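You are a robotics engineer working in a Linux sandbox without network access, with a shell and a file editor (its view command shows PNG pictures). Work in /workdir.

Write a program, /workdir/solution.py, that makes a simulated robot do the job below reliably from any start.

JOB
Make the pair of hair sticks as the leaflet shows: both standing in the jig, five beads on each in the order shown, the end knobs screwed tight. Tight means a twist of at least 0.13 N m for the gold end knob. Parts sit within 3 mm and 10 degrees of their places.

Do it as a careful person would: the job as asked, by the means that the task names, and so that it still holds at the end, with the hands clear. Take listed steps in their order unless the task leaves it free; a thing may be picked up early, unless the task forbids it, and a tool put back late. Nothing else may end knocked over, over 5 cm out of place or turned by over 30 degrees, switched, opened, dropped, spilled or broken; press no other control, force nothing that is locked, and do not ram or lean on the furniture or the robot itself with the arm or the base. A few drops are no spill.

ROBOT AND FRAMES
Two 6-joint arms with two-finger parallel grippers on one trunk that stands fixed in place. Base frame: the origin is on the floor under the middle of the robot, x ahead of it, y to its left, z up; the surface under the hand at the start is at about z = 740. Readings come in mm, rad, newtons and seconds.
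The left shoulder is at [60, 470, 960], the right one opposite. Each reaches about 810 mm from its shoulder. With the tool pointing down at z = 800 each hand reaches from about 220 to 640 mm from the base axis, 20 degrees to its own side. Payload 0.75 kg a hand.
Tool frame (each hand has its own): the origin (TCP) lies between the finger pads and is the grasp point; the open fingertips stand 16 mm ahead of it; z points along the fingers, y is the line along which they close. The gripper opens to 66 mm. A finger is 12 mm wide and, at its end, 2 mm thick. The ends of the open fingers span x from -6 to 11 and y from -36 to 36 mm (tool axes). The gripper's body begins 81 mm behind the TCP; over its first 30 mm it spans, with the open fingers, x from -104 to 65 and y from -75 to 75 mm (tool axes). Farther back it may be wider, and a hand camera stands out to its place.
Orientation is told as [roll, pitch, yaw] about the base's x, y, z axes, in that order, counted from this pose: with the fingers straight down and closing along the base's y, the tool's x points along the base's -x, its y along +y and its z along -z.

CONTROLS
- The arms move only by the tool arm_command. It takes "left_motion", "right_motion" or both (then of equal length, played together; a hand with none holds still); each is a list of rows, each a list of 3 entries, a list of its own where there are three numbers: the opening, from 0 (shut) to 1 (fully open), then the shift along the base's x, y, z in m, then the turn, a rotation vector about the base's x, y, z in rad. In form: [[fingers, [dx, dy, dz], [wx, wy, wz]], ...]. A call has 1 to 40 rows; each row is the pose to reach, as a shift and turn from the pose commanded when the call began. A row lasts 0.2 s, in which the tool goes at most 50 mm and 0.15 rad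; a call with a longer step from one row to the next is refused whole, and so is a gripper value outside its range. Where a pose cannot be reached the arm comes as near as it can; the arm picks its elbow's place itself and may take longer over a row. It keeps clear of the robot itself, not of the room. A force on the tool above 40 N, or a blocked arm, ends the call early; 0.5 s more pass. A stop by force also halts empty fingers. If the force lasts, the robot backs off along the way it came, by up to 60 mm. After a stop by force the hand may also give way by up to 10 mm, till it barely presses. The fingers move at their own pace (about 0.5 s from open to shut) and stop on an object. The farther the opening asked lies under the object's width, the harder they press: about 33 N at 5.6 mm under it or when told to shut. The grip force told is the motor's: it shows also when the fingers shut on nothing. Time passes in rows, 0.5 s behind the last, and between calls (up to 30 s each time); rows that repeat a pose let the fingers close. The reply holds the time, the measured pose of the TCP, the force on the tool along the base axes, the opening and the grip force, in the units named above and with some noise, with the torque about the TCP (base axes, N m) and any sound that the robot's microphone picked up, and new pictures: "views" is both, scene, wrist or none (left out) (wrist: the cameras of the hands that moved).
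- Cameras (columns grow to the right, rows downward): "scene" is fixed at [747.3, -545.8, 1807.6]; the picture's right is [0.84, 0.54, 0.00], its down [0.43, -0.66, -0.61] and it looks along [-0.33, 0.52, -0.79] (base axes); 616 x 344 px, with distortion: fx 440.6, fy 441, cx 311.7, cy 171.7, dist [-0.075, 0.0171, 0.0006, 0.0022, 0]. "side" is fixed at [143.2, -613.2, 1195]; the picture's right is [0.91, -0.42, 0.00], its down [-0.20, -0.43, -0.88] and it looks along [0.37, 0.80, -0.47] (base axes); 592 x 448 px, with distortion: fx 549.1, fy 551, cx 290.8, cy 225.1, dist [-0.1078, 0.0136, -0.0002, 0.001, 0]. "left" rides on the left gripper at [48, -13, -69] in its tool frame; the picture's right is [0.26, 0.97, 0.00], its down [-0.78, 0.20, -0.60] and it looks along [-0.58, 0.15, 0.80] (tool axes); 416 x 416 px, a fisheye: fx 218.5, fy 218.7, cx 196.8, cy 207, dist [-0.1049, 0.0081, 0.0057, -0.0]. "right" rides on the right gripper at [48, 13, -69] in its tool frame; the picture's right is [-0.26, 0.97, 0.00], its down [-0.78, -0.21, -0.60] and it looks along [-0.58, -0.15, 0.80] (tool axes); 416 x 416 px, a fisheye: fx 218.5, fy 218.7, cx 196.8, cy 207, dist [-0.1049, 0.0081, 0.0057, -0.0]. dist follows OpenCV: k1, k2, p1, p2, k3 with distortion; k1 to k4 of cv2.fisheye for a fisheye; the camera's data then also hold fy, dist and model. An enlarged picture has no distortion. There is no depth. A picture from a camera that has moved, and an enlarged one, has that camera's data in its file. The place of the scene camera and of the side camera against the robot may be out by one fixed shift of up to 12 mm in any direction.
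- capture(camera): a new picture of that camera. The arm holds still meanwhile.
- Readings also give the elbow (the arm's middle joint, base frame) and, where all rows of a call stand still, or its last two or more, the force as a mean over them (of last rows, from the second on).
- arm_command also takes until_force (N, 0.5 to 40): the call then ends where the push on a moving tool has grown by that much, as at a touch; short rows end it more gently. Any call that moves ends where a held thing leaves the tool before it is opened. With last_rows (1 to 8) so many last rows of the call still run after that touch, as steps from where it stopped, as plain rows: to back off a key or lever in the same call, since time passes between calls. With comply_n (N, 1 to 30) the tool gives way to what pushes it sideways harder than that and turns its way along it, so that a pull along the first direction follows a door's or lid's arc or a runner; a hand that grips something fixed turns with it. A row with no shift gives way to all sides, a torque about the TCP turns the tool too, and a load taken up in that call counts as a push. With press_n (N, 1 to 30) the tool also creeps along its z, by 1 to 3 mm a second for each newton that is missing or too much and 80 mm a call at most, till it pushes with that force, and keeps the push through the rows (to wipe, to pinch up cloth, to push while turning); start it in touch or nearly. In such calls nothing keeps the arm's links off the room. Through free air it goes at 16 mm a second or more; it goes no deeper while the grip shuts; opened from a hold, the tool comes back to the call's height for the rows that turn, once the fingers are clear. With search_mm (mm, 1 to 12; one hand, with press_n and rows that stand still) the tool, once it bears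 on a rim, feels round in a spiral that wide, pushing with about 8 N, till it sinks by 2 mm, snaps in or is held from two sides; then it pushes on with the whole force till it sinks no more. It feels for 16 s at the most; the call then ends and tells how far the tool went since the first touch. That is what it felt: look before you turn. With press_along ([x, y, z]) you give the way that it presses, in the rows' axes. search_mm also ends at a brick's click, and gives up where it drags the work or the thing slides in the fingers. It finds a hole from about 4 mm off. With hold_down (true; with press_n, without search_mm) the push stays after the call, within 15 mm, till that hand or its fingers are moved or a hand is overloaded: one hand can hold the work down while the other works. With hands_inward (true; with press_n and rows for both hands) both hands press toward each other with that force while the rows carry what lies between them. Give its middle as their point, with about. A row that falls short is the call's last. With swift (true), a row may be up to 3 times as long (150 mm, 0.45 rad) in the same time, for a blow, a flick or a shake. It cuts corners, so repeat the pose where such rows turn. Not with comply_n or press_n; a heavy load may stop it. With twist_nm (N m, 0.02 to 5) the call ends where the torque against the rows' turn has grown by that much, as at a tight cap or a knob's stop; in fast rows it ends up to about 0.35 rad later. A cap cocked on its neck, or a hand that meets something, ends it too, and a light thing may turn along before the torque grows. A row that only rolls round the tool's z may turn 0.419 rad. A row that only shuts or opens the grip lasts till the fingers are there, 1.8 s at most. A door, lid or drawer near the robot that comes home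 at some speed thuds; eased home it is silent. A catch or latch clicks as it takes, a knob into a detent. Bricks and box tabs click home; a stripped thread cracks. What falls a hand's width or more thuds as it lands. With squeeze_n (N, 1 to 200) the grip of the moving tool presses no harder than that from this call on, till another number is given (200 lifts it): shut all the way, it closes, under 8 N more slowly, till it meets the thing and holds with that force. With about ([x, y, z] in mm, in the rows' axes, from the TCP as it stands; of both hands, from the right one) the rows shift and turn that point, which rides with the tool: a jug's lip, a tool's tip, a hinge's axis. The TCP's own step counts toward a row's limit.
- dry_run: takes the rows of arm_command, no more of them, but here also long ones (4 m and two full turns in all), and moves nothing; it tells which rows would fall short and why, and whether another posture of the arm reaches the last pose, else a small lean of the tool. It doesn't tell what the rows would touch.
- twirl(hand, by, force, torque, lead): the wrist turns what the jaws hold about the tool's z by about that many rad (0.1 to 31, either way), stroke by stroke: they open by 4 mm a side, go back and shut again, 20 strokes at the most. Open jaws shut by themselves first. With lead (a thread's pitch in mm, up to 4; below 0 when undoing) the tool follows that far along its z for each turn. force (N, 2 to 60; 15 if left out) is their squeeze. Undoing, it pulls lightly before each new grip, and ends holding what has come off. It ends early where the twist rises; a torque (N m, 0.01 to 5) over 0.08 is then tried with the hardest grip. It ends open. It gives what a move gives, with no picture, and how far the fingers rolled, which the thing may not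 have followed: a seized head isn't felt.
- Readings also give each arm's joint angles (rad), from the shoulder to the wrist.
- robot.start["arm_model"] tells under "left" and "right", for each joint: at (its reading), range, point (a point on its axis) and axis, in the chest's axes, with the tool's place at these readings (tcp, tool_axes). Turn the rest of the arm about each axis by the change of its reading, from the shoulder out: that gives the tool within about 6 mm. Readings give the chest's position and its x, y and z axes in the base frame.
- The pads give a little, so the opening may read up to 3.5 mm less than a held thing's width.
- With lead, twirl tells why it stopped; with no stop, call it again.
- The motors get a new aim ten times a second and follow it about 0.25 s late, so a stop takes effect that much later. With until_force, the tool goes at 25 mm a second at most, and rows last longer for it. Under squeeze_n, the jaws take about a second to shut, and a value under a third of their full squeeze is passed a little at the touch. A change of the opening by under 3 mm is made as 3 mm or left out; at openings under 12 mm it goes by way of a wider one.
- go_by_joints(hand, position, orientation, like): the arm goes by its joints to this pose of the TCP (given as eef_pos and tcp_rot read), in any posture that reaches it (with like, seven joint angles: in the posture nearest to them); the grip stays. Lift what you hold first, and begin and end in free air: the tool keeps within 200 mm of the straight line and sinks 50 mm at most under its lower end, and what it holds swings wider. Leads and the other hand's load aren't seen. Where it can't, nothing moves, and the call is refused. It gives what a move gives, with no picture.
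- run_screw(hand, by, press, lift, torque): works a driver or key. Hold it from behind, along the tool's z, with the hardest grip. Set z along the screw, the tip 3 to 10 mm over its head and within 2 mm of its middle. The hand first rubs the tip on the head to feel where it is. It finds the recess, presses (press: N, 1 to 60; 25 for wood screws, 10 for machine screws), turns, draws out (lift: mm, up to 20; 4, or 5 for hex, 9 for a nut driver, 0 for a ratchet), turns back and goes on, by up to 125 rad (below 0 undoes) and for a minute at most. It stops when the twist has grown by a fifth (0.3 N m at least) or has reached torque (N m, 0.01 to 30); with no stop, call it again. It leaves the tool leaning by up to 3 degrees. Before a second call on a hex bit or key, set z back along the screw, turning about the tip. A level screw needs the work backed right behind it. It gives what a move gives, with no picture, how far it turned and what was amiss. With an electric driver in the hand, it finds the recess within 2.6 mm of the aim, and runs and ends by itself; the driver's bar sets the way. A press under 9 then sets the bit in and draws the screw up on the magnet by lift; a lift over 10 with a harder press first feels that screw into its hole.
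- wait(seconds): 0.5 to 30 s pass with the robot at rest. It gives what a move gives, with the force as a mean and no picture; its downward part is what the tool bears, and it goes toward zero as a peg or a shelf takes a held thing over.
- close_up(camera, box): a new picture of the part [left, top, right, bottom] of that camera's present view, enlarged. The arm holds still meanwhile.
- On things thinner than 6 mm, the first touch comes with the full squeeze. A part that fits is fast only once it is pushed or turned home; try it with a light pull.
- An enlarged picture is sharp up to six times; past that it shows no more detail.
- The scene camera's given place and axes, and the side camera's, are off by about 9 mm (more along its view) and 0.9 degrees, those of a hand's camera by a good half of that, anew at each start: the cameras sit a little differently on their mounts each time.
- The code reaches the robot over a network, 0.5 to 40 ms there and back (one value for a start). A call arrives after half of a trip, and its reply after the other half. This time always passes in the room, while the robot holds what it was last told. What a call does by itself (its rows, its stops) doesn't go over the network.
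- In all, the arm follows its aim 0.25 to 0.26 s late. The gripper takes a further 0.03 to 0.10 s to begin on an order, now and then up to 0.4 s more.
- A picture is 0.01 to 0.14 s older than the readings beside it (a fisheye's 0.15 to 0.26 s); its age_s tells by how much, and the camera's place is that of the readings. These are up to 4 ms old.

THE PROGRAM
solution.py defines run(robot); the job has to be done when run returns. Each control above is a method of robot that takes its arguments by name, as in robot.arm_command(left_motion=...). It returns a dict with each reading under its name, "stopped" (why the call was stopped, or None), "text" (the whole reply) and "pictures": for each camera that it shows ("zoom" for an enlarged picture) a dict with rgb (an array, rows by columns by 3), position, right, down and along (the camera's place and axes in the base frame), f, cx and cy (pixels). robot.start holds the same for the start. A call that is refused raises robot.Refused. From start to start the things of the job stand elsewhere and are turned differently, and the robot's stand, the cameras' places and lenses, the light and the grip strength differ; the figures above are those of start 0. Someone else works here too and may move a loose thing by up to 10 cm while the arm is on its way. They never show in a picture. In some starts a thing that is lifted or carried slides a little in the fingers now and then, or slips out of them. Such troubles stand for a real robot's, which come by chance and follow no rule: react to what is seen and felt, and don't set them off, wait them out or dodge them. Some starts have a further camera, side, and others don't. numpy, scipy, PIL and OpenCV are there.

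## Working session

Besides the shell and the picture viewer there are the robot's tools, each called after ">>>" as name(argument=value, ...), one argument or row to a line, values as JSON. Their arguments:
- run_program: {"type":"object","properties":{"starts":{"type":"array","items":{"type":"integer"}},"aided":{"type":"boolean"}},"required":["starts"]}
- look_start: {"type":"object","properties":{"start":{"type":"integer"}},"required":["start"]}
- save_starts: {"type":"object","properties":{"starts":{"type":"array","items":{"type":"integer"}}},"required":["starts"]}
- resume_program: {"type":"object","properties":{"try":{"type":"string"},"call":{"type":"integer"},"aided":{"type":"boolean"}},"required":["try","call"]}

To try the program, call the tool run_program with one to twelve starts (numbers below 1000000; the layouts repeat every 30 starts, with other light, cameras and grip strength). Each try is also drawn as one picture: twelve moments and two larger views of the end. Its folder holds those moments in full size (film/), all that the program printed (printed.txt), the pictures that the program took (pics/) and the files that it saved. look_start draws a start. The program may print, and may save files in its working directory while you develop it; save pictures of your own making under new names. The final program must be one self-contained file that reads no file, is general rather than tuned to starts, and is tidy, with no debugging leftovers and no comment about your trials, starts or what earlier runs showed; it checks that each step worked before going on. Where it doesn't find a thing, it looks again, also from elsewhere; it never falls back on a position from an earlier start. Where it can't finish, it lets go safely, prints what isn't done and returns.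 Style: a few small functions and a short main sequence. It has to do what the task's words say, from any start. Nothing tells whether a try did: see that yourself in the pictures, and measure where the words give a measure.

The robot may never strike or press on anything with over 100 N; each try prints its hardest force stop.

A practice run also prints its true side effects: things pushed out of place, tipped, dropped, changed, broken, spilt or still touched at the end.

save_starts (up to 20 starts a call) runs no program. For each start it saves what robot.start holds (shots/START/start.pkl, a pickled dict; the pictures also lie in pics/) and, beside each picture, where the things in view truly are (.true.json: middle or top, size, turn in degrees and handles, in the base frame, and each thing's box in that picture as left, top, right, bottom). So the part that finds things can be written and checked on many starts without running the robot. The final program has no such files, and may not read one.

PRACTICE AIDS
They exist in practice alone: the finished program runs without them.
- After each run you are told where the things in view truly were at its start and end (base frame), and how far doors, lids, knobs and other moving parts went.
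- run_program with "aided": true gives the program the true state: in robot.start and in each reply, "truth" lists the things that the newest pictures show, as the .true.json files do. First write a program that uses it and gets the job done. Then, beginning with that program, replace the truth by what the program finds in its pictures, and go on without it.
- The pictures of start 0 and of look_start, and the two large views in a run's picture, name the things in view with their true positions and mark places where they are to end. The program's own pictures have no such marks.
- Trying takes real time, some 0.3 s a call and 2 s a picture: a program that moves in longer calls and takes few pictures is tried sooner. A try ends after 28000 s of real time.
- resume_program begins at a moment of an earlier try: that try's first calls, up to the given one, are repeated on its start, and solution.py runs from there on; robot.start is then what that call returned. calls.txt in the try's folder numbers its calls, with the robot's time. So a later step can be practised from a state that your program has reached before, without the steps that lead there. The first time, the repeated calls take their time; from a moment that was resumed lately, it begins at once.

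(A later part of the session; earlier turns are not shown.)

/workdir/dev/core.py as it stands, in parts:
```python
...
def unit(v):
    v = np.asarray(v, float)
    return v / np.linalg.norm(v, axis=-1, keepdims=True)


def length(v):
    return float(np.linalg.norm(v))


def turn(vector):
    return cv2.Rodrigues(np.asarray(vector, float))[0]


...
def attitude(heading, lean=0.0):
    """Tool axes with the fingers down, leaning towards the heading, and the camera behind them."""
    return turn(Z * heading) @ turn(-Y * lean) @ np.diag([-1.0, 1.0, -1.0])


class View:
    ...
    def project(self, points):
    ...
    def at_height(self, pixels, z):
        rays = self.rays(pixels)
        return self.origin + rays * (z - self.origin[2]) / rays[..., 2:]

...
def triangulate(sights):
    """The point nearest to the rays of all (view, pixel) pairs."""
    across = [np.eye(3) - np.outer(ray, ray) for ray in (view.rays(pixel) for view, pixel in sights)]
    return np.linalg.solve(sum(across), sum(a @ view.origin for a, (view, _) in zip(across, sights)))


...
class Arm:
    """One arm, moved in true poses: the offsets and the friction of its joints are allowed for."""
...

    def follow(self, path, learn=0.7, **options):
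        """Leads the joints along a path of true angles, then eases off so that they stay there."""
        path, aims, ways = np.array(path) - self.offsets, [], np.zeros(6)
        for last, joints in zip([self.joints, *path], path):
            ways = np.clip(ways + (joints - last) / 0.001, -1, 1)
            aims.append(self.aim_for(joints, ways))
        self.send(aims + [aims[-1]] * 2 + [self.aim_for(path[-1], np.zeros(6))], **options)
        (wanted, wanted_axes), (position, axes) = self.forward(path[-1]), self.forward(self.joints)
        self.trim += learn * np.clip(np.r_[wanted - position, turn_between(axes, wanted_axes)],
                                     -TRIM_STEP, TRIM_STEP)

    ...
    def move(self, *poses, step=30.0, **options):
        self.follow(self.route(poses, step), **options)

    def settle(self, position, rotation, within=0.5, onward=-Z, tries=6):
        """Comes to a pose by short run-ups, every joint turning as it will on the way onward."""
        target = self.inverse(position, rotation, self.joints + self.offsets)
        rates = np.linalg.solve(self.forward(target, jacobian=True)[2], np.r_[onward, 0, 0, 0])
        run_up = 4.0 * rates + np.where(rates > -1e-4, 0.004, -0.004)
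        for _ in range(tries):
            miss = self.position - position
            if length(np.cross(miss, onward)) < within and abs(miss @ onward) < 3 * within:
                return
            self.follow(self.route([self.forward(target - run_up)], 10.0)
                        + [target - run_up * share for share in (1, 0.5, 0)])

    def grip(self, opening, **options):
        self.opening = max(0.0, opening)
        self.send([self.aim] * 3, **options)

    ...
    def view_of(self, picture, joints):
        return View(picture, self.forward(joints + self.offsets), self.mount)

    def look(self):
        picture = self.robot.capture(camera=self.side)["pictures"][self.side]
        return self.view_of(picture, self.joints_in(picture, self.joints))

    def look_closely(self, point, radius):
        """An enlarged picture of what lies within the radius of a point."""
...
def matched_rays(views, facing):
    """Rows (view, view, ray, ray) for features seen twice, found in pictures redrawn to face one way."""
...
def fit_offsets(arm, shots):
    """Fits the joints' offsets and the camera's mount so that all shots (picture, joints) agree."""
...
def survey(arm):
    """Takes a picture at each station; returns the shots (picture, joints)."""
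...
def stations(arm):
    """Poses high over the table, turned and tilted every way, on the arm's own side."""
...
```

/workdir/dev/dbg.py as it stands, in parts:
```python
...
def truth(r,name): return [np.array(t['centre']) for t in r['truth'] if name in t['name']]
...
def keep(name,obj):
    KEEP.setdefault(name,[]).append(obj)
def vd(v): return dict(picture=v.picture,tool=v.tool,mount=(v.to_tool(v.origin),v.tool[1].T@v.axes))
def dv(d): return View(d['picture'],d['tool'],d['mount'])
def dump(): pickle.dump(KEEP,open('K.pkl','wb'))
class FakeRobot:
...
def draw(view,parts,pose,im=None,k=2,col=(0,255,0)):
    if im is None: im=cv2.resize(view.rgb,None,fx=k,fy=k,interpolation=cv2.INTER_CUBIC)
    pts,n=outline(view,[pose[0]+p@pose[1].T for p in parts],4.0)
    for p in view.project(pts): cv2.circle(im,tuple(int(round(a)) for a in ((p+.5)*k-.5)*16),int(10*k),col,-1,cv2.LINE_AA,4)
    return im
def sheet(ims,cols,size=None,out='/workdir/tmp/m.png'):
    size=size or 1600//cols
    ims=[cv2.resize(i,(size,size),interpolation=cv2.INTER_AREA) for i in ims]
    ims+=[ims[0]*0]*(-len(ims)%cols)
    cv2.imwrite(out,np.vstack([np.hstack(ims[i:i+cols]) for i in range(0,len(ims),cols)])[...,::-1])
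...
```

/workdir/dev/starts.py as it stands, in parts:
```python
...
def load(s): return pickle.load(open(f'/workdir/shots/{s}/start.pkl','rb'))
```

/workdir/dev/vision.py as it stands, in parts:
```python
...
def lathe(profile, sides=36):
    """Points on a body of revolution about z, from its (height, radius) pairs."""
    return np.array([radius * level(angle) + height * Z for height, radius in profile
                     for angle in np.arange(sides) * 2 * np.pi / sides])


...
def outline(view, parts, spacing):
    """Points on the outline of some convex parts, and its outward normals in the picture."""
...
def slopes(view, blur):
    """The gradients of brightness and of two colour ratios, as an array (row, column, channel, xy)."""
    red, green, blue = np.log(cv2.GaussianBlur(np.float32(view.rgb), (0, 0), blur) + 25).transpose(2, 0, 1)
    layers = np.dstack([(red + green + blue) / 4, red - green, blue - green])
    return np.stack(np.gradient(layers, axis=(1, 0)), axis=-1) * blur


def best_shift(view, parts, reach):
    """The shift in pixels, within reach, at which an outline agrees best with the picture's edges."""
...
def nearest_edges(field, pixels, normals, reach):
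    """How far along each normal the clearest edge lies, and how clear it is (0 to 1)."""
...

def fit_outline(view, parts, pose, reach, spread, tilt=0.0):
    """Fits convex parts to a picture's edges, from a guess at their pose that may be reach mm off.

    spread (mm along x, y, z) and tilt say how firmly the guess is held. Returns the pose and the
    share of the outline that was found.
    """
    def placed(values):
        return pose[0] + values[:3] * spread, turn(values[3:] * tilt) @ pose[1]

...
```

View /workdir/tmp/m.png

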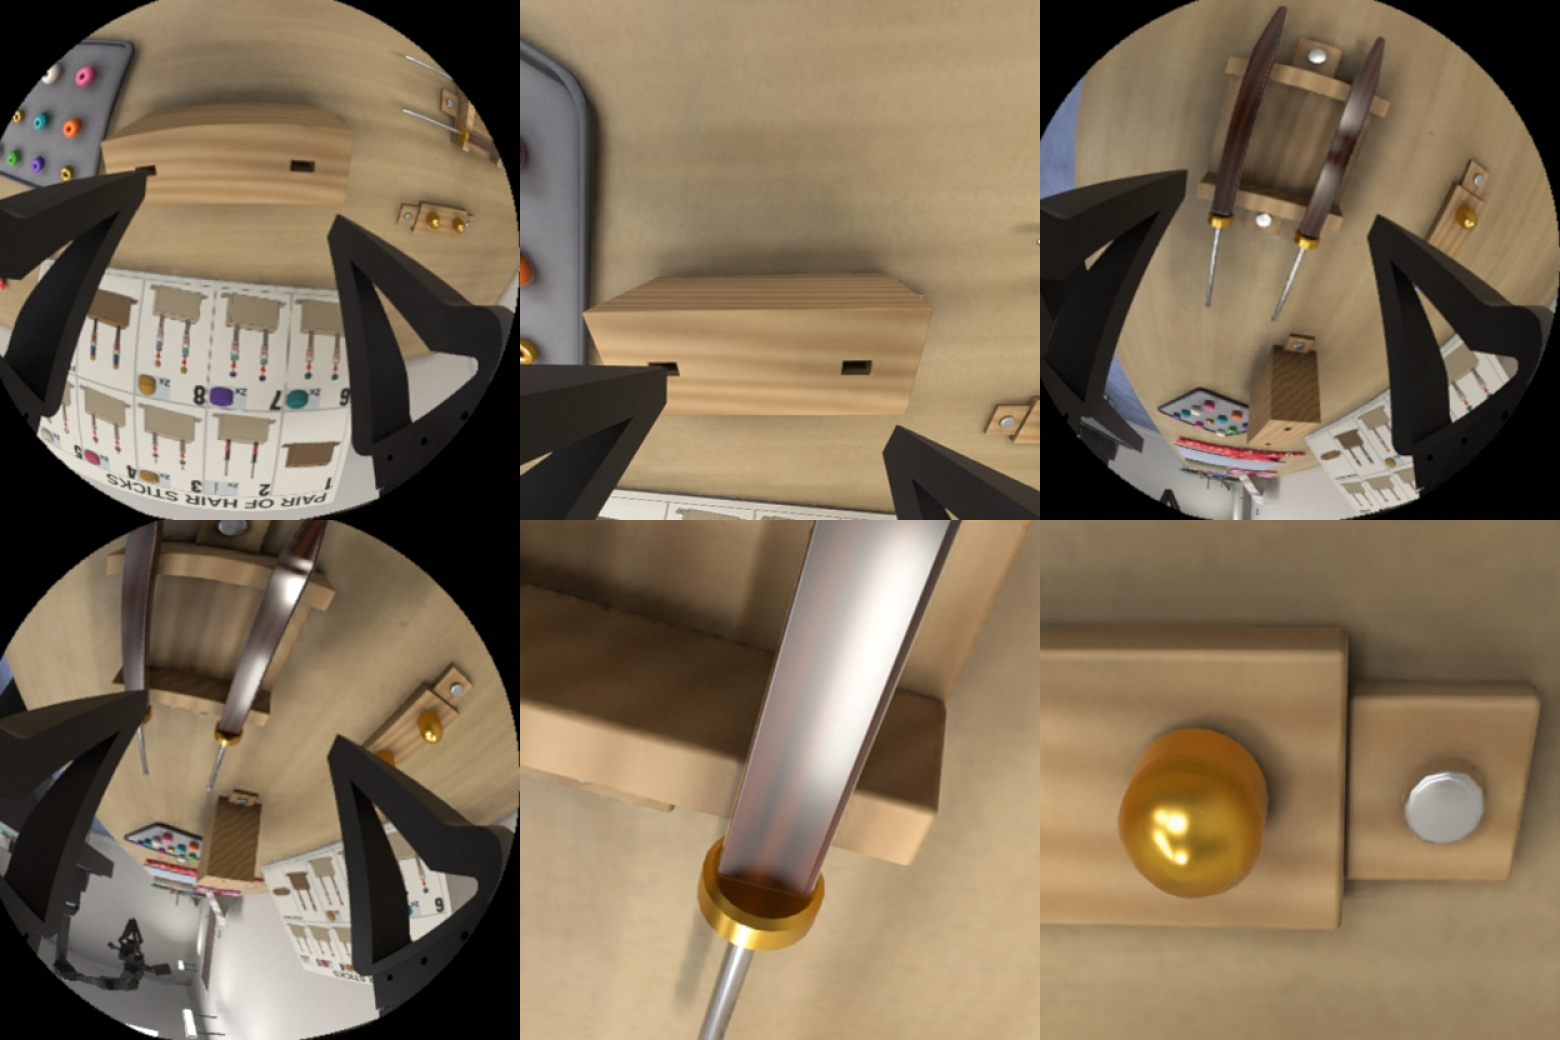

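```bash
cd /workdir && cat > tmp/v2.py <<'EOF'
import os
os.chdir('/workdir')
for f in 'core vision dbg starts'.split(): exec(open(f'dev/{f}.py').read())
for s in (0,4,13):
    K=pickle.load(open(f'runs/015_start{s}/K.pkl','rb'))
    for side,shots,cal in zip(('left','right'),K['shots'],K['cal']):
        A=Arm(FakeRobot(K['start'][0]),side); A.told_mount,A.camera_shift,A.mount,A.offsets=cal
        views=[A.view_of(*sh) for sh in shots]
        t=time.time()
        pairs=np.reshape(matched_rays(views,attitude(0)),(-1,8))
        i,j=pairs[:,:2].astype(int).T
        O=np.array([v.origin for v in views]);Ax=np.array([v.axes for v in views])
        a=np.einsum('nij,nj->ni',Ax[i],pairs[:,2:5]);b=np.einsum('nij,nj->ni',Ax[j],pairs[:,5:])
        n=np.cross(a,b);d=O[j]-O[i]
        ta=np.sum(np.cross(d,b)*n,1)/np.sum(n*n,1); gap=np.sum(d*unit(n),1)
        P=O[i]+a*ta[:,None]
        ok=(abs(gap)<0.6)&(np.linalg.norm(n,axis=1)>0.2)&(ta>50)&(ta<500)
        h,e=np.histogram(P[ok,2],np.arange(720,840,2))
        print(s,side,ok.sum(),round(time.time()-t,1),' '.join(f'{int(x)}:{c}' for x,c in zip(e,h) if c>3))
EOF
python3 tmp/v2.py
```

```text
0 left 264 5.0 738:13 740:14 742:18 744:33 746:17 748:16 750:5 752:9 756:4 760:16 762:13 764:6 766:7 814:7 816:41 818:17
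0 right 352 4.2 732:4 736:4 738:14 740:31 742:30 744:34 746:40 748:23 750:24 752:26 754:32 756:33 758:19 760:20 762:7 764:4
4 left 321 4.3 736:8 738:13 740:13 742:13 744:14 746:17 748:10 750:8 752:7 754:8 756:4 758:8 760:15 762:13 764:7 766:6 812:5 814:4 816:25 818:51 820:30 822:9 824:4
4 right 505 4.0 736:9 738:15 740:81 742:87 744:55 746:35 748:46 750:42 752:33 754:24 756:19 758:19 760:16 762:4 802:4
13 left 324 4.7 738:4 740:7 742:15 744:22 746:32 748:28 750:13 752:10 754:4 758:9 760:17 762:16 764:8 766:9 768:4 818:7 820:45 822:41 824:7
13 right 421 4.7 738:18 740:38 742:27 744:42 746:34 748:34 750:29 752:36 754:40 756:47 758:25 760:13 768:5
```

```bash
cd /workdir && cat > tmp/v3.py <<'EOF'
import os
os.chdir('/workdir')
for f in 'core vision dbg starts'.split(): exec(open(f'dev/{f}.py').read())
ims=[load(s)['pictures']['right']['rgb'] for s in range(30)]
sheet(ims,8,200)
EOF
python3 tmp/v3.py
```

```text
(no output)
```

View /workdir/tmp/m.png

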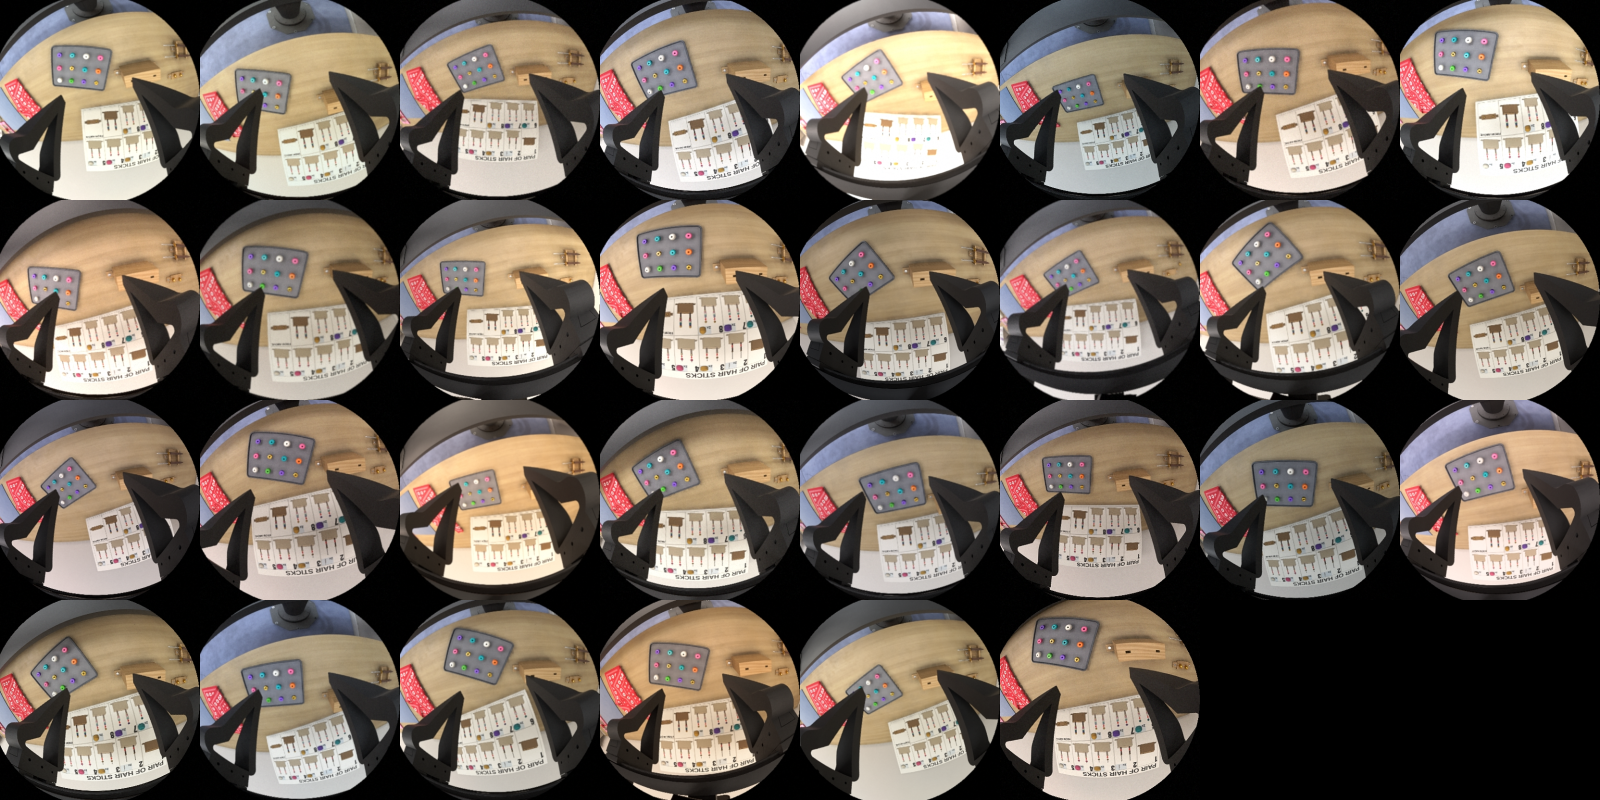

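```bash
cd /workdir && head -8 runs/015_start0/calls.txt; tail -3 runs/015_start0/calls.txt; ls runs/015_start0 runs/015_start0/film; cat runs/015_start0/printed.txt | head -30
python3 - <<'EOF'
import pickle
s=pickle.load(open('/workdir/shots/0/start.pkl','rb'))
print(s['arm_model']['left'])
print([k for k in s])
EOF
```

```text
1 3.4 s arm_command
2 5.3 s arm_command
3 5.3 s capture
4 7.8 s arm_command
5 7.8 s capture
6 10.4 s arm_command
7 10.4 s capture
8 13.1 s arm_command
99 146.5 s capture
100 146.5 s close_up
101 149.4 s arm_command
runs/015_start0:
K.pkl
calls.txt
film
film.png
pics
printed.txt
solution.py

runs/015_start0/film:
00_0s.png
01_10s.png
02_24s.png
03_30s.png
04_53s.png
05_66s.png
06_79s.png
07_103s.png
08_115s.png
09_122s.png
10_137s.png
11_149s.png
4051 [-0.   -0.05 -0.03  3.99 -0.84 -1.07] [-8.66  4.74  3.89]
3015 [-0.    0.04 -0.22 -3.81 -0.52  4.77] [ 1.93 -0.76  6.51]
{'at': [0.56479, -0.07453, 0.0, 1.6722, 0.00087, 1.55579, 0.56322], 'range': [[-3.05433, 3.05433], [-1.81514, 1.22173], [0.0, 0.0], [0.03491, 3.10669], [-3.05433, 3.05433], [-1.8326, 2.19911], [-3.05433, 3.05433]], 'point': [[60.0, 470.0, -48.0], [60.0, 470.0, 0.0], [60.0, 470.0, 0.0], [91.3, 450.2, 303.6], [260.2, 343.2, 298.2], [344.6, 289.7, 295.5], [343.5, 290.3, 190.8]], 'axis': [[0.0, 0.0, -1.0], [0.5352, 0.8447, 0.0], [0.0, 0.0, 0.0], [0.5352, 0.8447, 0.0], [-0.8444, 0.535, 0.0269], [0.5352, 0.8447, -0.001], [0.0105, -0.0055, 0.9999]], 'slides': [False, False, False, False, False, False, False], 'tcp': [342.6, 290.8, 95.8], 'tool_axes': [[-1.0, 0.0006, 0.0097], [0.0007, 1.0, 0.0055], [-0.0097, 0.0055, -0.9999]]}
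['stopped', 'text', 'clock', 'left_eef_pos', 'left_tcp_rot', 'left_wrist_force', 'left_ft_torque', 'left_gripper_width', 'left_grasp_force', 'left_joint angles', 'left_elbow', 'right_eef_pos', 'right_tcp_rot', 'right_wrist_force', 'right_ft_torque', 'right_gripper_width', 'right_grasp_force', 'right_joint angles', 'right_elbow', 'chest position', 'chest axes', 'pictures', 'arm_model']
```

```bash
cd /workdir && python3 - <<'EOF'
import re
s=open('dev/core.py').read()
a=s.index('    def settle('); b=s.index('    def grip(')
s=s[:a]+'''    def approach(self, position, rotation, within=0.7, run_up=12 * Z, tries=5):
        """Comes to a pose from a little way off, over again until it lies on the line of the run-up."""
        for attempt in range(tries):
            self.move((position + run_up, rotation), learn=0.0)
            self.move((position, rotation), step=3.0, learn=1 / (1.3 + attempt))
            miss = self.position - position
            if length(np.cross(miss, unit(run_up))) < within and abs(miss @ unit(run_up)) < 2.5 * within:
                return

'''+s[b:]
s=s.replace('def follow(self, path, learn=0.7,','def follow(self, path, learn=0.5,')
open('dev/core.py','w').write(s)
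EOF
cat >> dev/dbg.py <<'EOF'
class Rec:
    """counts calls, logs them"""
    def __init__(s,robot,n=0,verbose=False):
        s.r=robot; s.n=n; s.start=robot.start; s.Refused=robot.Refused; s.verbose=verbose; s.log=open('log.txt','w'); s.last=robot.start
    def __getattr__(s,name):
        f=getattr(s.r,name)
        def g(**k):
            s.n+=1; r=f(**k); s.last=r
            s.log.write(f"--- {s.n} {name} { {a:(len(b) if 'motion' in a else b) for a,b in k.items()} }\n{r.get('text','')}\n"); s.log.flush()
            return r
        return g
import copy
def checkpoint(name,robot,arms,**more):
    st=[{k:v for k,v in a.__dict__.items() if k!='robot'} for a in arms]
    pickle.dump((robot.n,st,more),open(f'ck_{name}.pkl','wb')); print('checkpoint',name,'call',robot.n)
def restore(robot,path):
    n,st,more=pickle.load(open(path,'rb')); robot=Rec(robot,n); arms=[]
    for d in st:
        a=Arm.__new__(Arm); a.__dict__.update(d); a.robot=robot; arms.append(a)
    return robot,arms,more
def run(robot):
    try: main(robot)
    finally: dump()
def snap(A,name,point=None,radius=25):
    v=A.look() if point is None else A.look_closely(point,radius)
    keep(name,vd(v)); return v
def fixed(robot,cam,name,box=None):
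    r=robot.capture(camera=cam) if box is None else robot.close_up(camera=cam,box=box)
    keep(name,list(r['pictures'].values())[0]); return r
EOF
cat > dev/mk.sh <<'EOF'
#!/bin/bash
cd /workdir; cat dev/core.py dev/vision.py $(ls dev/job.py 2>/dev/null) dev/dbg.py dev/$1.py > solution.py; python3 -c "import ast;ast.parse(open('/workdir/solution.py').read())"
EOF
chmod +x dev/mk.sh
cat > dev/e10.py <<'EOF'
def main(robot):
    robot=Rec(robot)
    L=Arm(robot,'left'); Rr=Arm(robot,'right'); keep('start',robot.start)
    Rr.move(stations(Rr)[0])
    for A in (L,Rr):
        shots=survey(A); n=fit_offsets(A,shots); keep('shots',shots)
        print(n,np.degrees(A.offsets),A.mount[0]-A.told_mount[0]); A.move(stations(A)[0])
    checkpoint('cal',robot,[L,Rr],truth=robot.start['truth'])
    s=truth(robot.start,'stick')[1]; c=s+[0,-21,0]
    for h,lean,off in ((-1.57,-0.45,[0,26,30]),(-1.57,0.0,[0,-40,35]),(-0.3,0.3,[0,0,30])):
        L.move((c+off+40*Z,attitude(h,lean)),(c+off,attitude(h,lean)))
        snap(L,'stick'); snap(L,'stick',c,22); snap(L,'stick',s+[0,-92,0],22); snap(L,'stick',s+[0,90,0],25)
        L.move((c+off+40*Z,attitude(h,lean)))
    m=np.mean(truth(robot.start,'stick'),0); jig=m+[52,-222,56]
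    L.move((c+140*Z,attitude(0,0.3)))
    for off,h,lean in (([0,0,60],-0.3,0.1),([-30,0,120],0,1.1),([20,40,50],-0.8,0.0)):
        L.move((jig+off,attitude(h,lean))); snap(L,'slot'); snap(L,'slot',jig+38*Y,20); snap(L,'slot',jig-38*Y,20)
EOF
dev/mk.sh e10
```

```text
(no output)
```

>>> run_program(
  starts=[0],
  aided=true,
)

```text
start 0: the program ran to its end; ended at 127 s after 90 calls; force stops 0; side effects: none; picture: runs/016_start0/film.png
truly, at the start (base frame, mm): brown hair stick middle [388.0, 302.0, 764.0], turned 0.0 degrees; gold spacer bead middle [402.0, -141.0, 748.0], turned -116.0 degrees; pink barrel bead middle [398.0, -37.0, 751.0], turned -116.0 degrees; white pearl bead middle [426.0, -205.0, 752.0], turned -116.0 degrees; teal faceted bead middle [422.0, -100.0, 751.0], turned -116.0 degrees; purple drum bead middle [337.0, -160.0, 749.0], turned -116.0 degrees; brown hair stick middle [436.0, 302.0, 764.0], turned 0.0 degrees; gold spacer bead middle [488.0, -81.0, 748.0], turned -116.0 degrees; pink barrel bead middle [382.0, -182.0, 751.0], turned -116.0 degrees; white pearl bead middle [378.0, -78.0, 752.0], turned -116.0 degrees; teal faceted bead middle [357.0, -119.0, 751.0], turned -116.0 degrees; purple drum bead middle [467.0, -122.0, 749.0], turned -116.0 degrees; gold end knob middle [539.0, 323.0, 757.0], turned -91.0 degrees; gold end knob middle [537.0, 277.0, 757.0], turned -90.0 degrees; orange barrel bead middle [443.0, -59.0, 751.0], turned -116.0 degrees; bead tray middle [412.0, -121.0, 744.0], turned -116.0 degrees
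truly, at the end (base frame, mm): brown hair stick middle [388.0, 302.0, 764.0], turned 0.0 degrees; gold spacer bead middle [402.0, -141.0, 748.0], turned -116.0 degrees; pink barrel bead middle [398.0, -37.0, 751.0], turned -116.0 degrees; white pearl bead middle [426.0, -205.0, 752.0], turned -116.0 degrees; teal faceted bead middle [422.0, -100.0, 751.0], turned -116.0 degrees; purple drum bead middle [337.0, -160.0, 749.0], turned -116.0 degrees; brown hair stick middle [436.0, 302.0, 764.0], turned 0.0 degrees; gold spacer bead middle [488.0, -81.0, 748.0], turned -116.0 degrees; pink barrel bead middle [382.0, -182.0, 751.0], turned -116.0 degrees; white pearl bead middle [378.0, -78.0, 752.0], turned -116.0 degrees; teal faceted bead middle [357.0, -119.0, 751.0], turned -116.0 degrees; purple drum bead middle [467.0, -122.0, 749.0], turned -116.0 degrees; gold end knob middle [539.0, 323.0, 757.0], turned -91.0 degrees; gold end knob middle [537.0, 277.0, 757.0], turned -90.0 degrees; orange barrel bead middle [443.0, -59.0, 751.0], turned -116.0 degrees; leaflet middle [721.0, 4.0, 873.0], turned -97.0 degrees
4201 [ 0.    0.01 -0.17  3.99 -0.77 -0.84] [-8.75  4.46  3.64]
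3037 [-0.    0.   -0.01 -3.75 -0.59  4.69] [ 2.4  -1.47  6.36]
checkpoint cal call 59
```

```bash
cd /workdir && cat > tmp/pre.py <<'EOF'
import os
os.chdir('/workdir')
for f in 'core vision job dbg starts'.split():
    if os.path.exists(f'dev/{f}.py'): exec(open(f'dev/{f}.py').read())
def loadK(r): return pickle.load(open(glob.glob(f'runs/{r}*/K.pkl')[0],'rb'))
EOF
cat > tmp/v1.py <<'EOF'
exec(open('/workdir/tmp/pre.py').read())
K=loadK('016')
sheet([dv(d).rgb for d in K['stick']],4,400)
sheet([dv(d).rgb for d in K['slot']],3,400,out='tmp/m2.png')
EOF
python3 tmp/v1.py; head -60 runs/016_start0/log.txt
```

```text
--- 1 arm_command {'right_motion': 14}
clock: 3.4
left_eef_pos: [342.6, 290.9, 1055.5]
left_tcp_rot: [0.005, 0.009, 0.0]
left_wrist_force: [2.3, -1.2, 1.7]
left_ft_torque: [0.08, 0.12, 0.01]
left_gripper_width: 65.9
left_grasp_force: 0.1
left_joint angles: [0.565, -0.075, 0.0, 1.674, 0.0, 1.555, 0.564]
left_elbow: [90.9, 450.0, 1264.2]
right_eef_pos: [329.3, -330.2, 952.1]
right_tcp_rot: [0.004, -0.002, 0.002]
right_wrist_force: [1.8, 2.2, -0.6]
right_ft_torque: [-0.1, 0.07, -0.02]
right_gripper_width: 65.9
right_grasp_force: 0.0
right_joint angles: [0.476, -0.115, 0.0, 2.07, 0.003, 1.183, 0.473]
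right_elbow: [81.9, -458.9, 1264.7]
right joints allow a turn about the tool's z of: [2.443, -3.491]
chest position: [0.0, 0.0, 959.8]
chest axes: [[1.0, 0.0, 0.0], [0.0, 1.0, 0.0], [0.0, 0.0, 1.0]]
--- 2 arm_command {'left_motion': 7}
clock: 5.3
left_eef_pos: [329.6, 330.3, 951.4]
left_tcp_rot: [-0.001, -0.005, -0.002]
left_wrist_force: [0.7, -0.1, 0.4]
left_ft_torque: [0.0, 0.02, -0.04]
left_gripper_width: 65.9
left_grasp_force: 0.1
left_joint angles: [0.48, -0.113, 0.0, 2.073, -0.002, 1.176, 0.478]
left_elbow: [82.2, 458.0, 1264.9]
right_eef_pos: [329.3, -330.2, 952.2]
right_tcp_rot: [0.005, -0.002, 0.002]
right_wrist_force: [2.9, 1.2, -0.5]
right_ft_torque: [-0.05, 0.06, 0.01]
right_gripper_width: 65.9
right_grasp_force: 0.0
right_joint angles: [0.476, -0.115, 0.0, 2.072, 0.003, 1.183, 0.473]
right_elbow: [81.9, -458.9, 1264.7]
left joints allow a turn about the tool's z of: [3.491, -2.443]
chest position: [0.0, 0.0, 959.8]
chest axes: [[1.0, 0.0, 0.0], [0.0, 1.0, 0.0], [0.0, 0.0, 1.0]]
--- 3 capture {'camera': 'left'}
taken
--- 4 arm_command {'left_motion': 10}
clock: 7.8
left_eef_pos: [398.5, 380.1, 900.6]
left_tcp_rot: [-0.307, -0.098, -0.7]
left_wrist_force: [-0.6, 0.1, 0.3]
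left_ft_torque: [-0.01, 0.08, -0.07]
left_gripper_width: 65.9
left_grasp_force: 0.1
left_joint angles: [0.087, 0.168, 0.0, 1.95, 0.335, 1.15, -0.785]
left_elbow: [168.2, 460.9, 1246.1]
right_eef_pos: [329.2, -330.3, 952.2]
right_tcp_rot: [0.005, -0.002, 0.002]
right_wrist_force: [2.9, 1.9, 0.0]
right_ft_torque: [-0.04, 0.01, 0.05]
right_gripper_width: 65.9
right_grasp_force: 0.0
```

View /workdir/tmp/m.png

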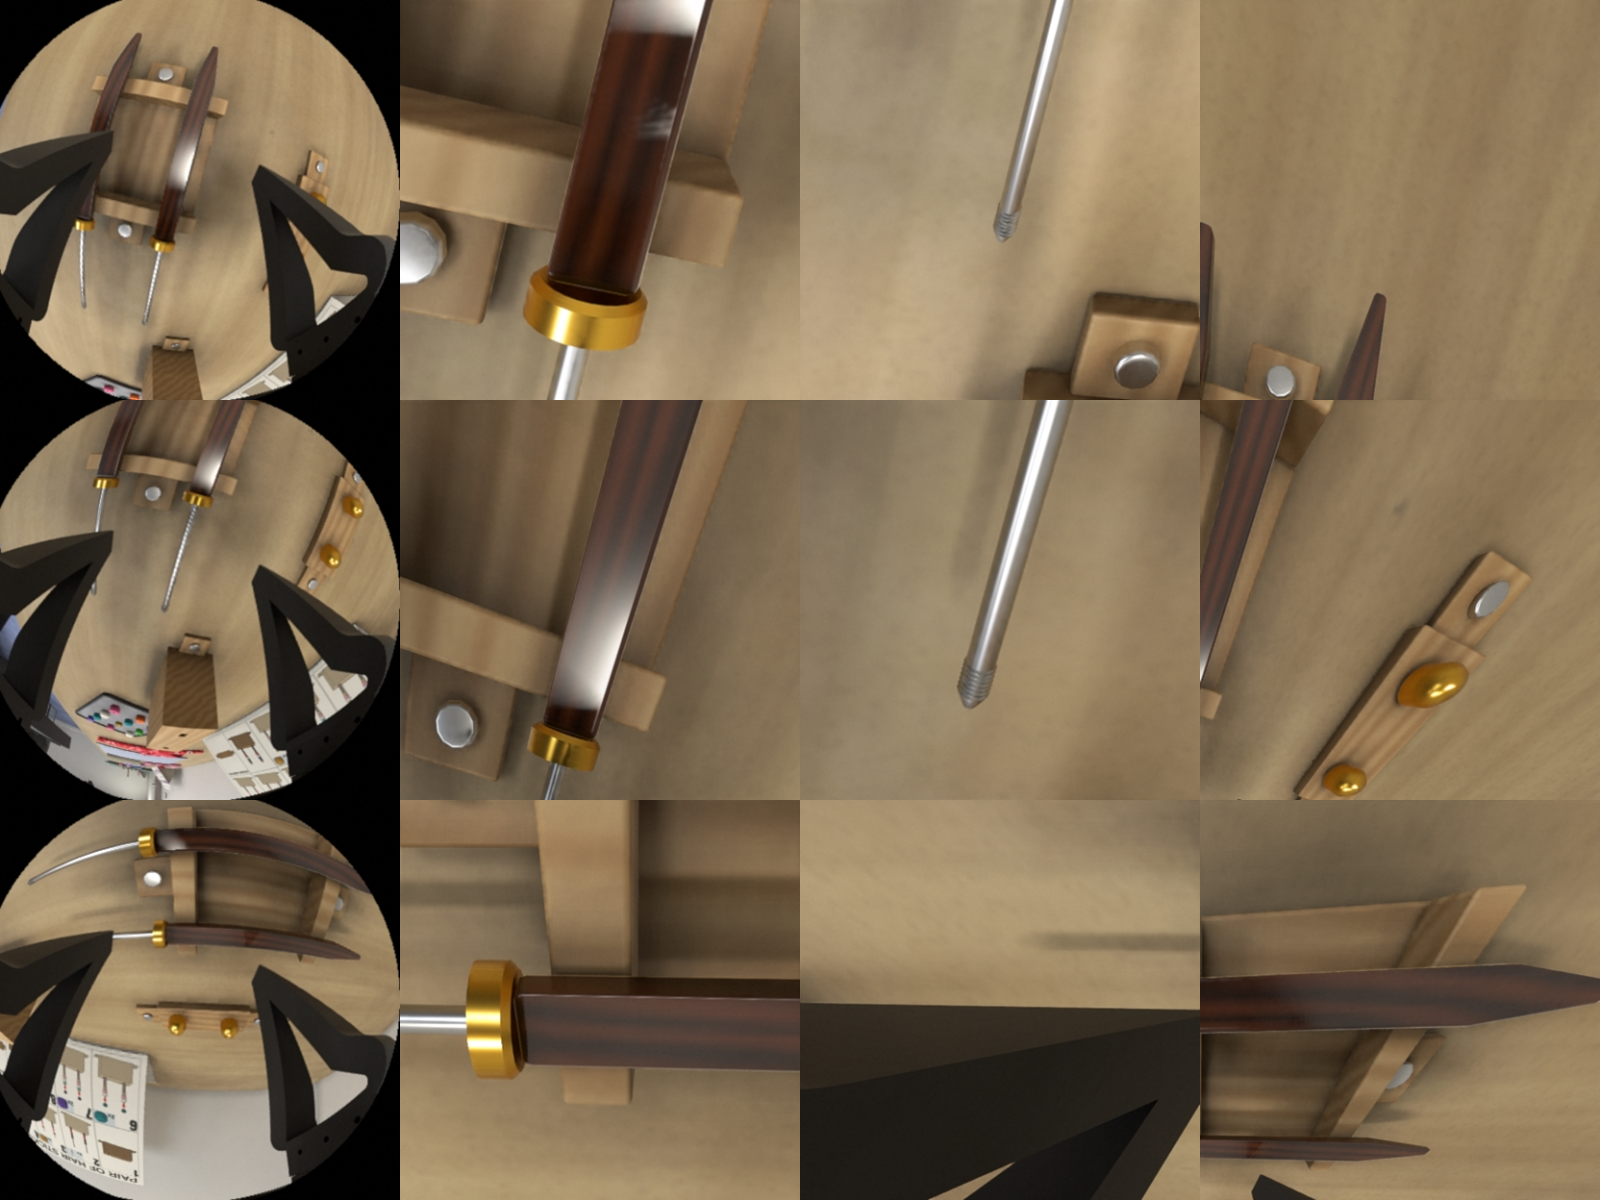

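View /workdir/tmp/m2.png

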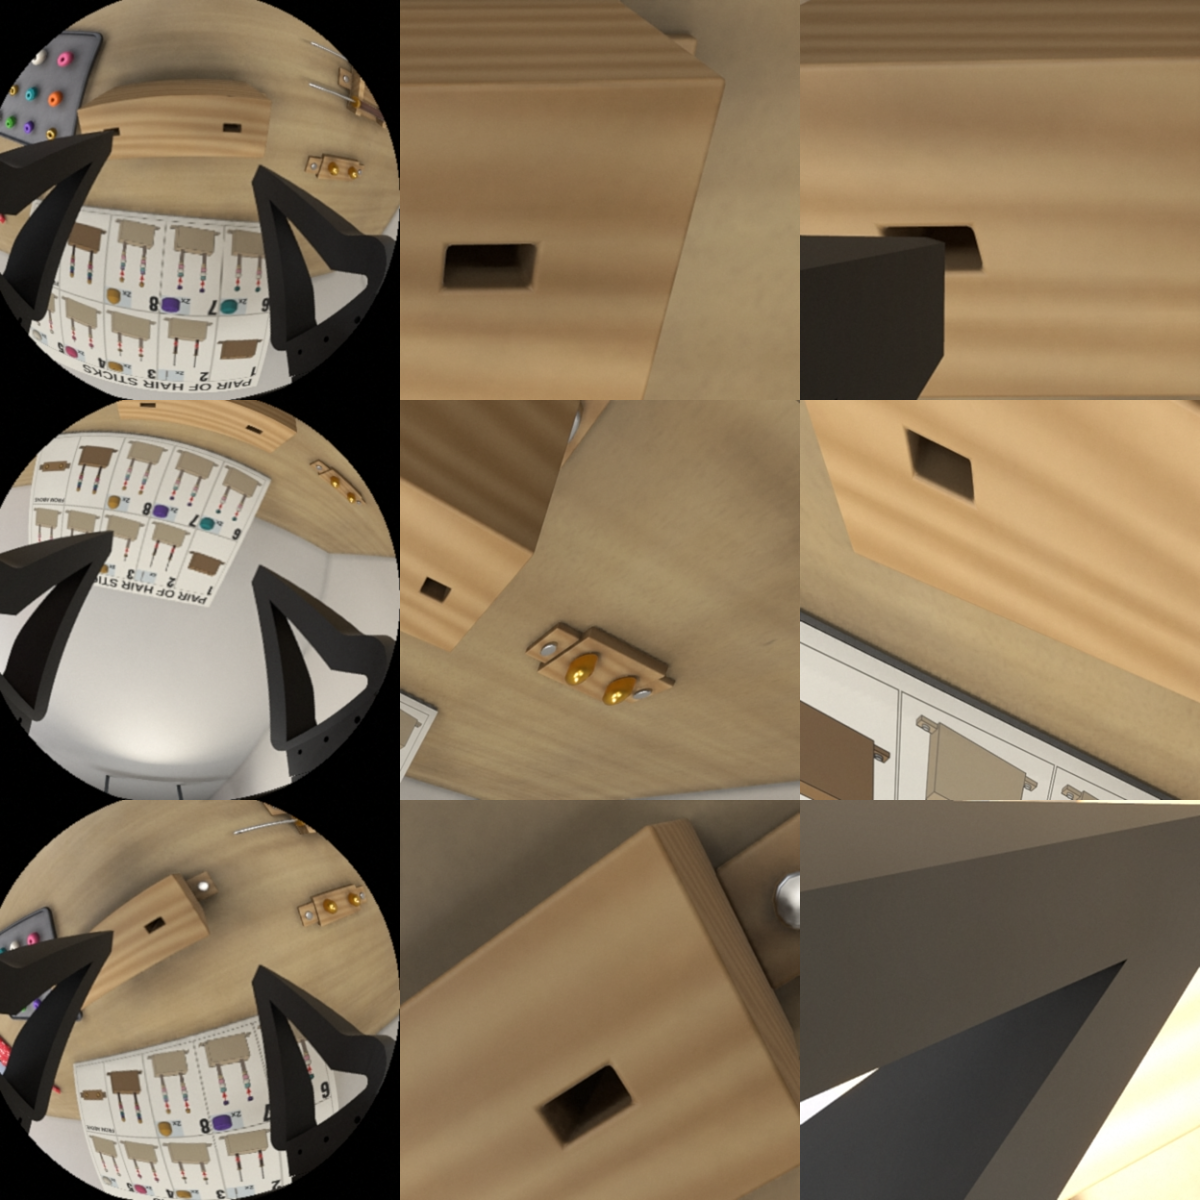

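```bash
cd /workdir && python3 - <<'EOF'
s=open('dev/vision.py').read()
a=s.index('def fit_outline(')
s=s[:a]+'''def fit_outline(views, parts, pose, reach, spread, tilt=0.0):
    """Fits convex parts to the edges in some pictures, from a guess at their pose that may be reach mm off.

    spread (mm along x, y, z) and tilt (rad about them) say how firmly the guess is held. Returns
    the pose and the least share of the outline that was found in a picture.
    """
    def placed(values):
        return pose[0] + values[:3] * spread, turn(values[3:] * tilt) @ pose[1]

    def edges(view, field, search):
        position, axes = placed(values)
        bodies = [position + part @ axes.T for part in parts]
        points, normals = outline(view, bodies, 4.0)
        pixels = view.project(points)
        if search:
            gaps, clear = nearest_edges(field, pixels, normals, search)
        else:
            shift = best_shift(view, bodies, int(reach * view.focal[0] / length(position - view.origin)))
            gaps, clear = normals @ shift, np.ones(len(points))
        return view, (points - position) @ axes, pixels + gaps[:, None] * normals, normals, clear

    def misses(values):
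        position, axes = placed(values)
        return [(np.sum((view.project(position + own @ axes.T) - pixels) * normals, axis=1), clear)
                for view, own, pixels, normals, clear in found]

    def misfit(values, soft):
        return np.hstack([clear * soft * np.arctan(miss / soft) / 3 for miss, clear in misses(values)] + [values])

    values, fields = np.zeros(6), [slopes(view, 1.2) for view in views]
    for search in (None, 5.0, 3.0, 2.0, 2.0):
        found = [edges(view, field, search) for view, field in zip(views, fields)]
        values = least_squares(misfit, values, args=((search or 100.0) / 2,)).x
    return placed(values), min(np.mean((abs(miss) < 1.5) & (clear > 0.3)) for miss, clear in misses(values))
'''
open('dev/vision.py','w').write(s)
EOF
cat > tmp/v4.py <<'EOF'
exec(open('/workdir/tmp/pre.py').read())
K=loadK('016'); S=[dv(d) for d in K['stick']]
print([v.rgb.shape for v in S[:4]],[v.focal[0] for v in S])
k=S[1].rgb.shape[0]/400
def px(i,x,y): return S[i],np.array([x-400*(i%4),y-400*(i//4)])*S[i].rgb.shape[0]/400
def tri(*a):
    s=[px(*b) for b in a]; P=triangulate(s); return P,[np.round(v.project(P)-p,1) for v,p in s]
print('tip',tri((2,1002,241),(6,971,709)))
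print('point',tri((3,1380,294),(8,360,957)))
R0=np.array([[0,1,0],[0,0,-1],[-1,0,0.]])  # own x = thin, y = wide, z = to the pin
print(np.linalg.det(R0))
for r,h in ((7,4),(7,4.5),(7,5),(6.9,5),(7.1,5)):
    col=[lathe([(-h/2,r-0.6),(-h/2+.6,r),(h/2,r)])]
    pose,sc=fit_outline([S[1],S[5],S[9]],col,(np.array([436,281,764.]),R0),16,8.0)
    print(r,h,pose[0],sc)
sheet([draw(v,col,pose) for v in (S[1],S[5],S[9])],3,600)
EOF
python3 tmp/v4.py
```

```text
[(416, 416, 3), (416, 416, 3), (416, 416, 3), (416, 416, 3)] [np.float64(218.5), np.float64(982.0), np.float64(768.3), np.float64(344.9), np.float64(218.5), np.float64(461.5), np.float64(1112.4), np.float64(210.7), np.float64(218.5), np.float64(781.7), np.float64(559.2), np.float64(197.7)]
tip (array([435.03, 192.32, 763.22]), [array([0.6, 0.1]), array([-0.8, -0.3])])
point (array([437.94, 389.12, 763.35]), [array([-0.6, -2.9]), array([-0.8,  0. ])])
1.0
7 4 [436.03 266.96 765.53] 0.3076923076923077
7 4.5 [435.96 267.7  766.47] 0.41975308641975306
7 5 [436.07 267.21 765.06] 0.2926829268292683
6.9 5 [436.02 267.52 765.91] 0.3902439024390244
7.1 5 [436.11 267.13 764.73] 0.27710843373493976
```

View /workdir/tmp/m.png

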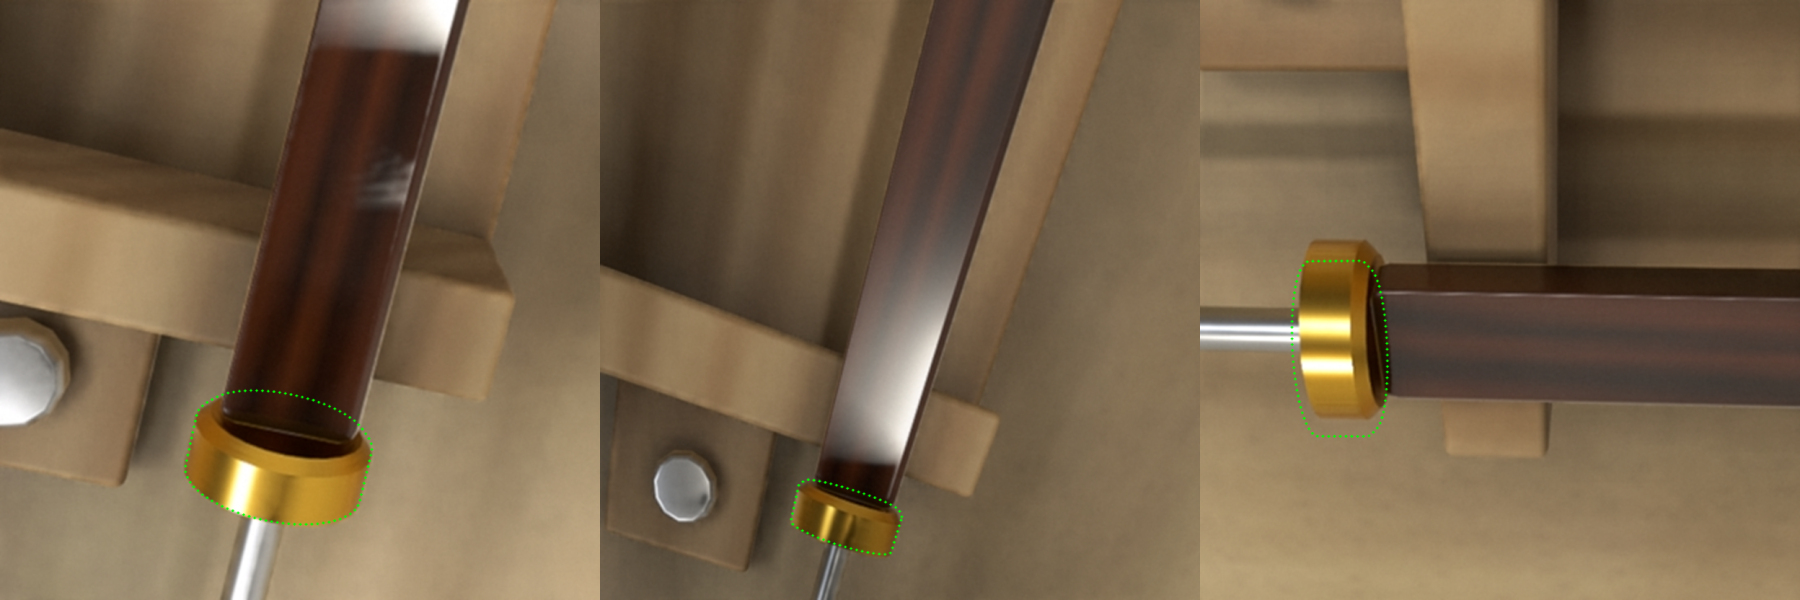

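```bash
cd /workdir && cat > tmp/v4.py <<'EOF'
exec(open('/workdir/tmp/pre.py').read())
K=loadK('016'); S=[dv(d) for d in K['stick']]
def px(i,x,y): return S[i],np.array([x-400*(i%4),y-400*(i//4)])*S[i].rgb.shape[0]/400-.5
for z in (762,763,764,765,766):
    t=S[2].at_height(px(2,1002,241.5)[1],z); p=S[3].at_height(px(3,1380,294)[1],z); print(z,t,p,length(t-p))
def ortho(v,c,u,w,hu,hw,k=20):
    a,b=np.meshgrid(np.arange(-hu,hu,1/k),np.arange(-hw,hw,1/k))
    im=cv2.remap(v.rgb,np.float32(v.project(c+a[...,None]*u+b[...,None]*w)),None,cv2.INTER_CUBIC)
    for i in range(0,im.shape[1],k*5): im[:8,i]=(0,255,0); im[im.shape[0]//2-3:im.shape[0]//2+3,i]=(0,255,0)
    for i in range(0,im.shape[1],k): im[:4,i]=(0,255,0)
    for i in range(0,im.shape[0],k): im[i,:4 if i%(5*k) else 10]=(0,255,0)
    return im
z=764
ims=[ortho(S[6],np.array([435,202,z]),Y,X,20,10),ortho(S[1],np.array([436,272,z]),Y,X,20,10),ortho(S[3],np.array([436,372,z]),Y,X,20,10),ortho(S[11],np.array([436,372,z]),Y,X,20,10)]
T=[dv(d) for d in K['slot']]
def tp(i,x,y): return T[i],np.array([x-400*(i%3),y-400*(i//3)])*416/400-.5
a=triangulate([tp(1,490,266),tp(4,435,589),tp(7,586,1103)]); b=triangulate([tp(2,930,248),tp(5,940,465)]); print(a,b)
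ims+=[ortho(T[1],a,Y,X,20,10),ortho(T[7],a,Y,X,20,10)]
cv2.imwrite('tmp/m.png',np.vstack([np.hstack(ims[i:i+2]) for i in (0,2,4)])[...,::-1])
EOF
python3 tmp/v4.py
```

```text
762 [434.92 190.97 762.  ] [438.23 389.53 762.  ] 198.58654903739284
763 [434.86 192.08 763.  ] [438.14 388.83 763.  ] 196.77625577974445
764 [434.8  193.19 764.  ] [438.05 388.13 764.  ] 194.9659625220961
765 [434.74 194.31 765.  ] [437.96 387.44 765.  ] 193.15566926444768
766 [434.68 195.42 766.  ] [437.87 386.74 766.  ] 191.3453760067993
[469.16 108.14 816.18] [467.49  26.78 815.92]
```

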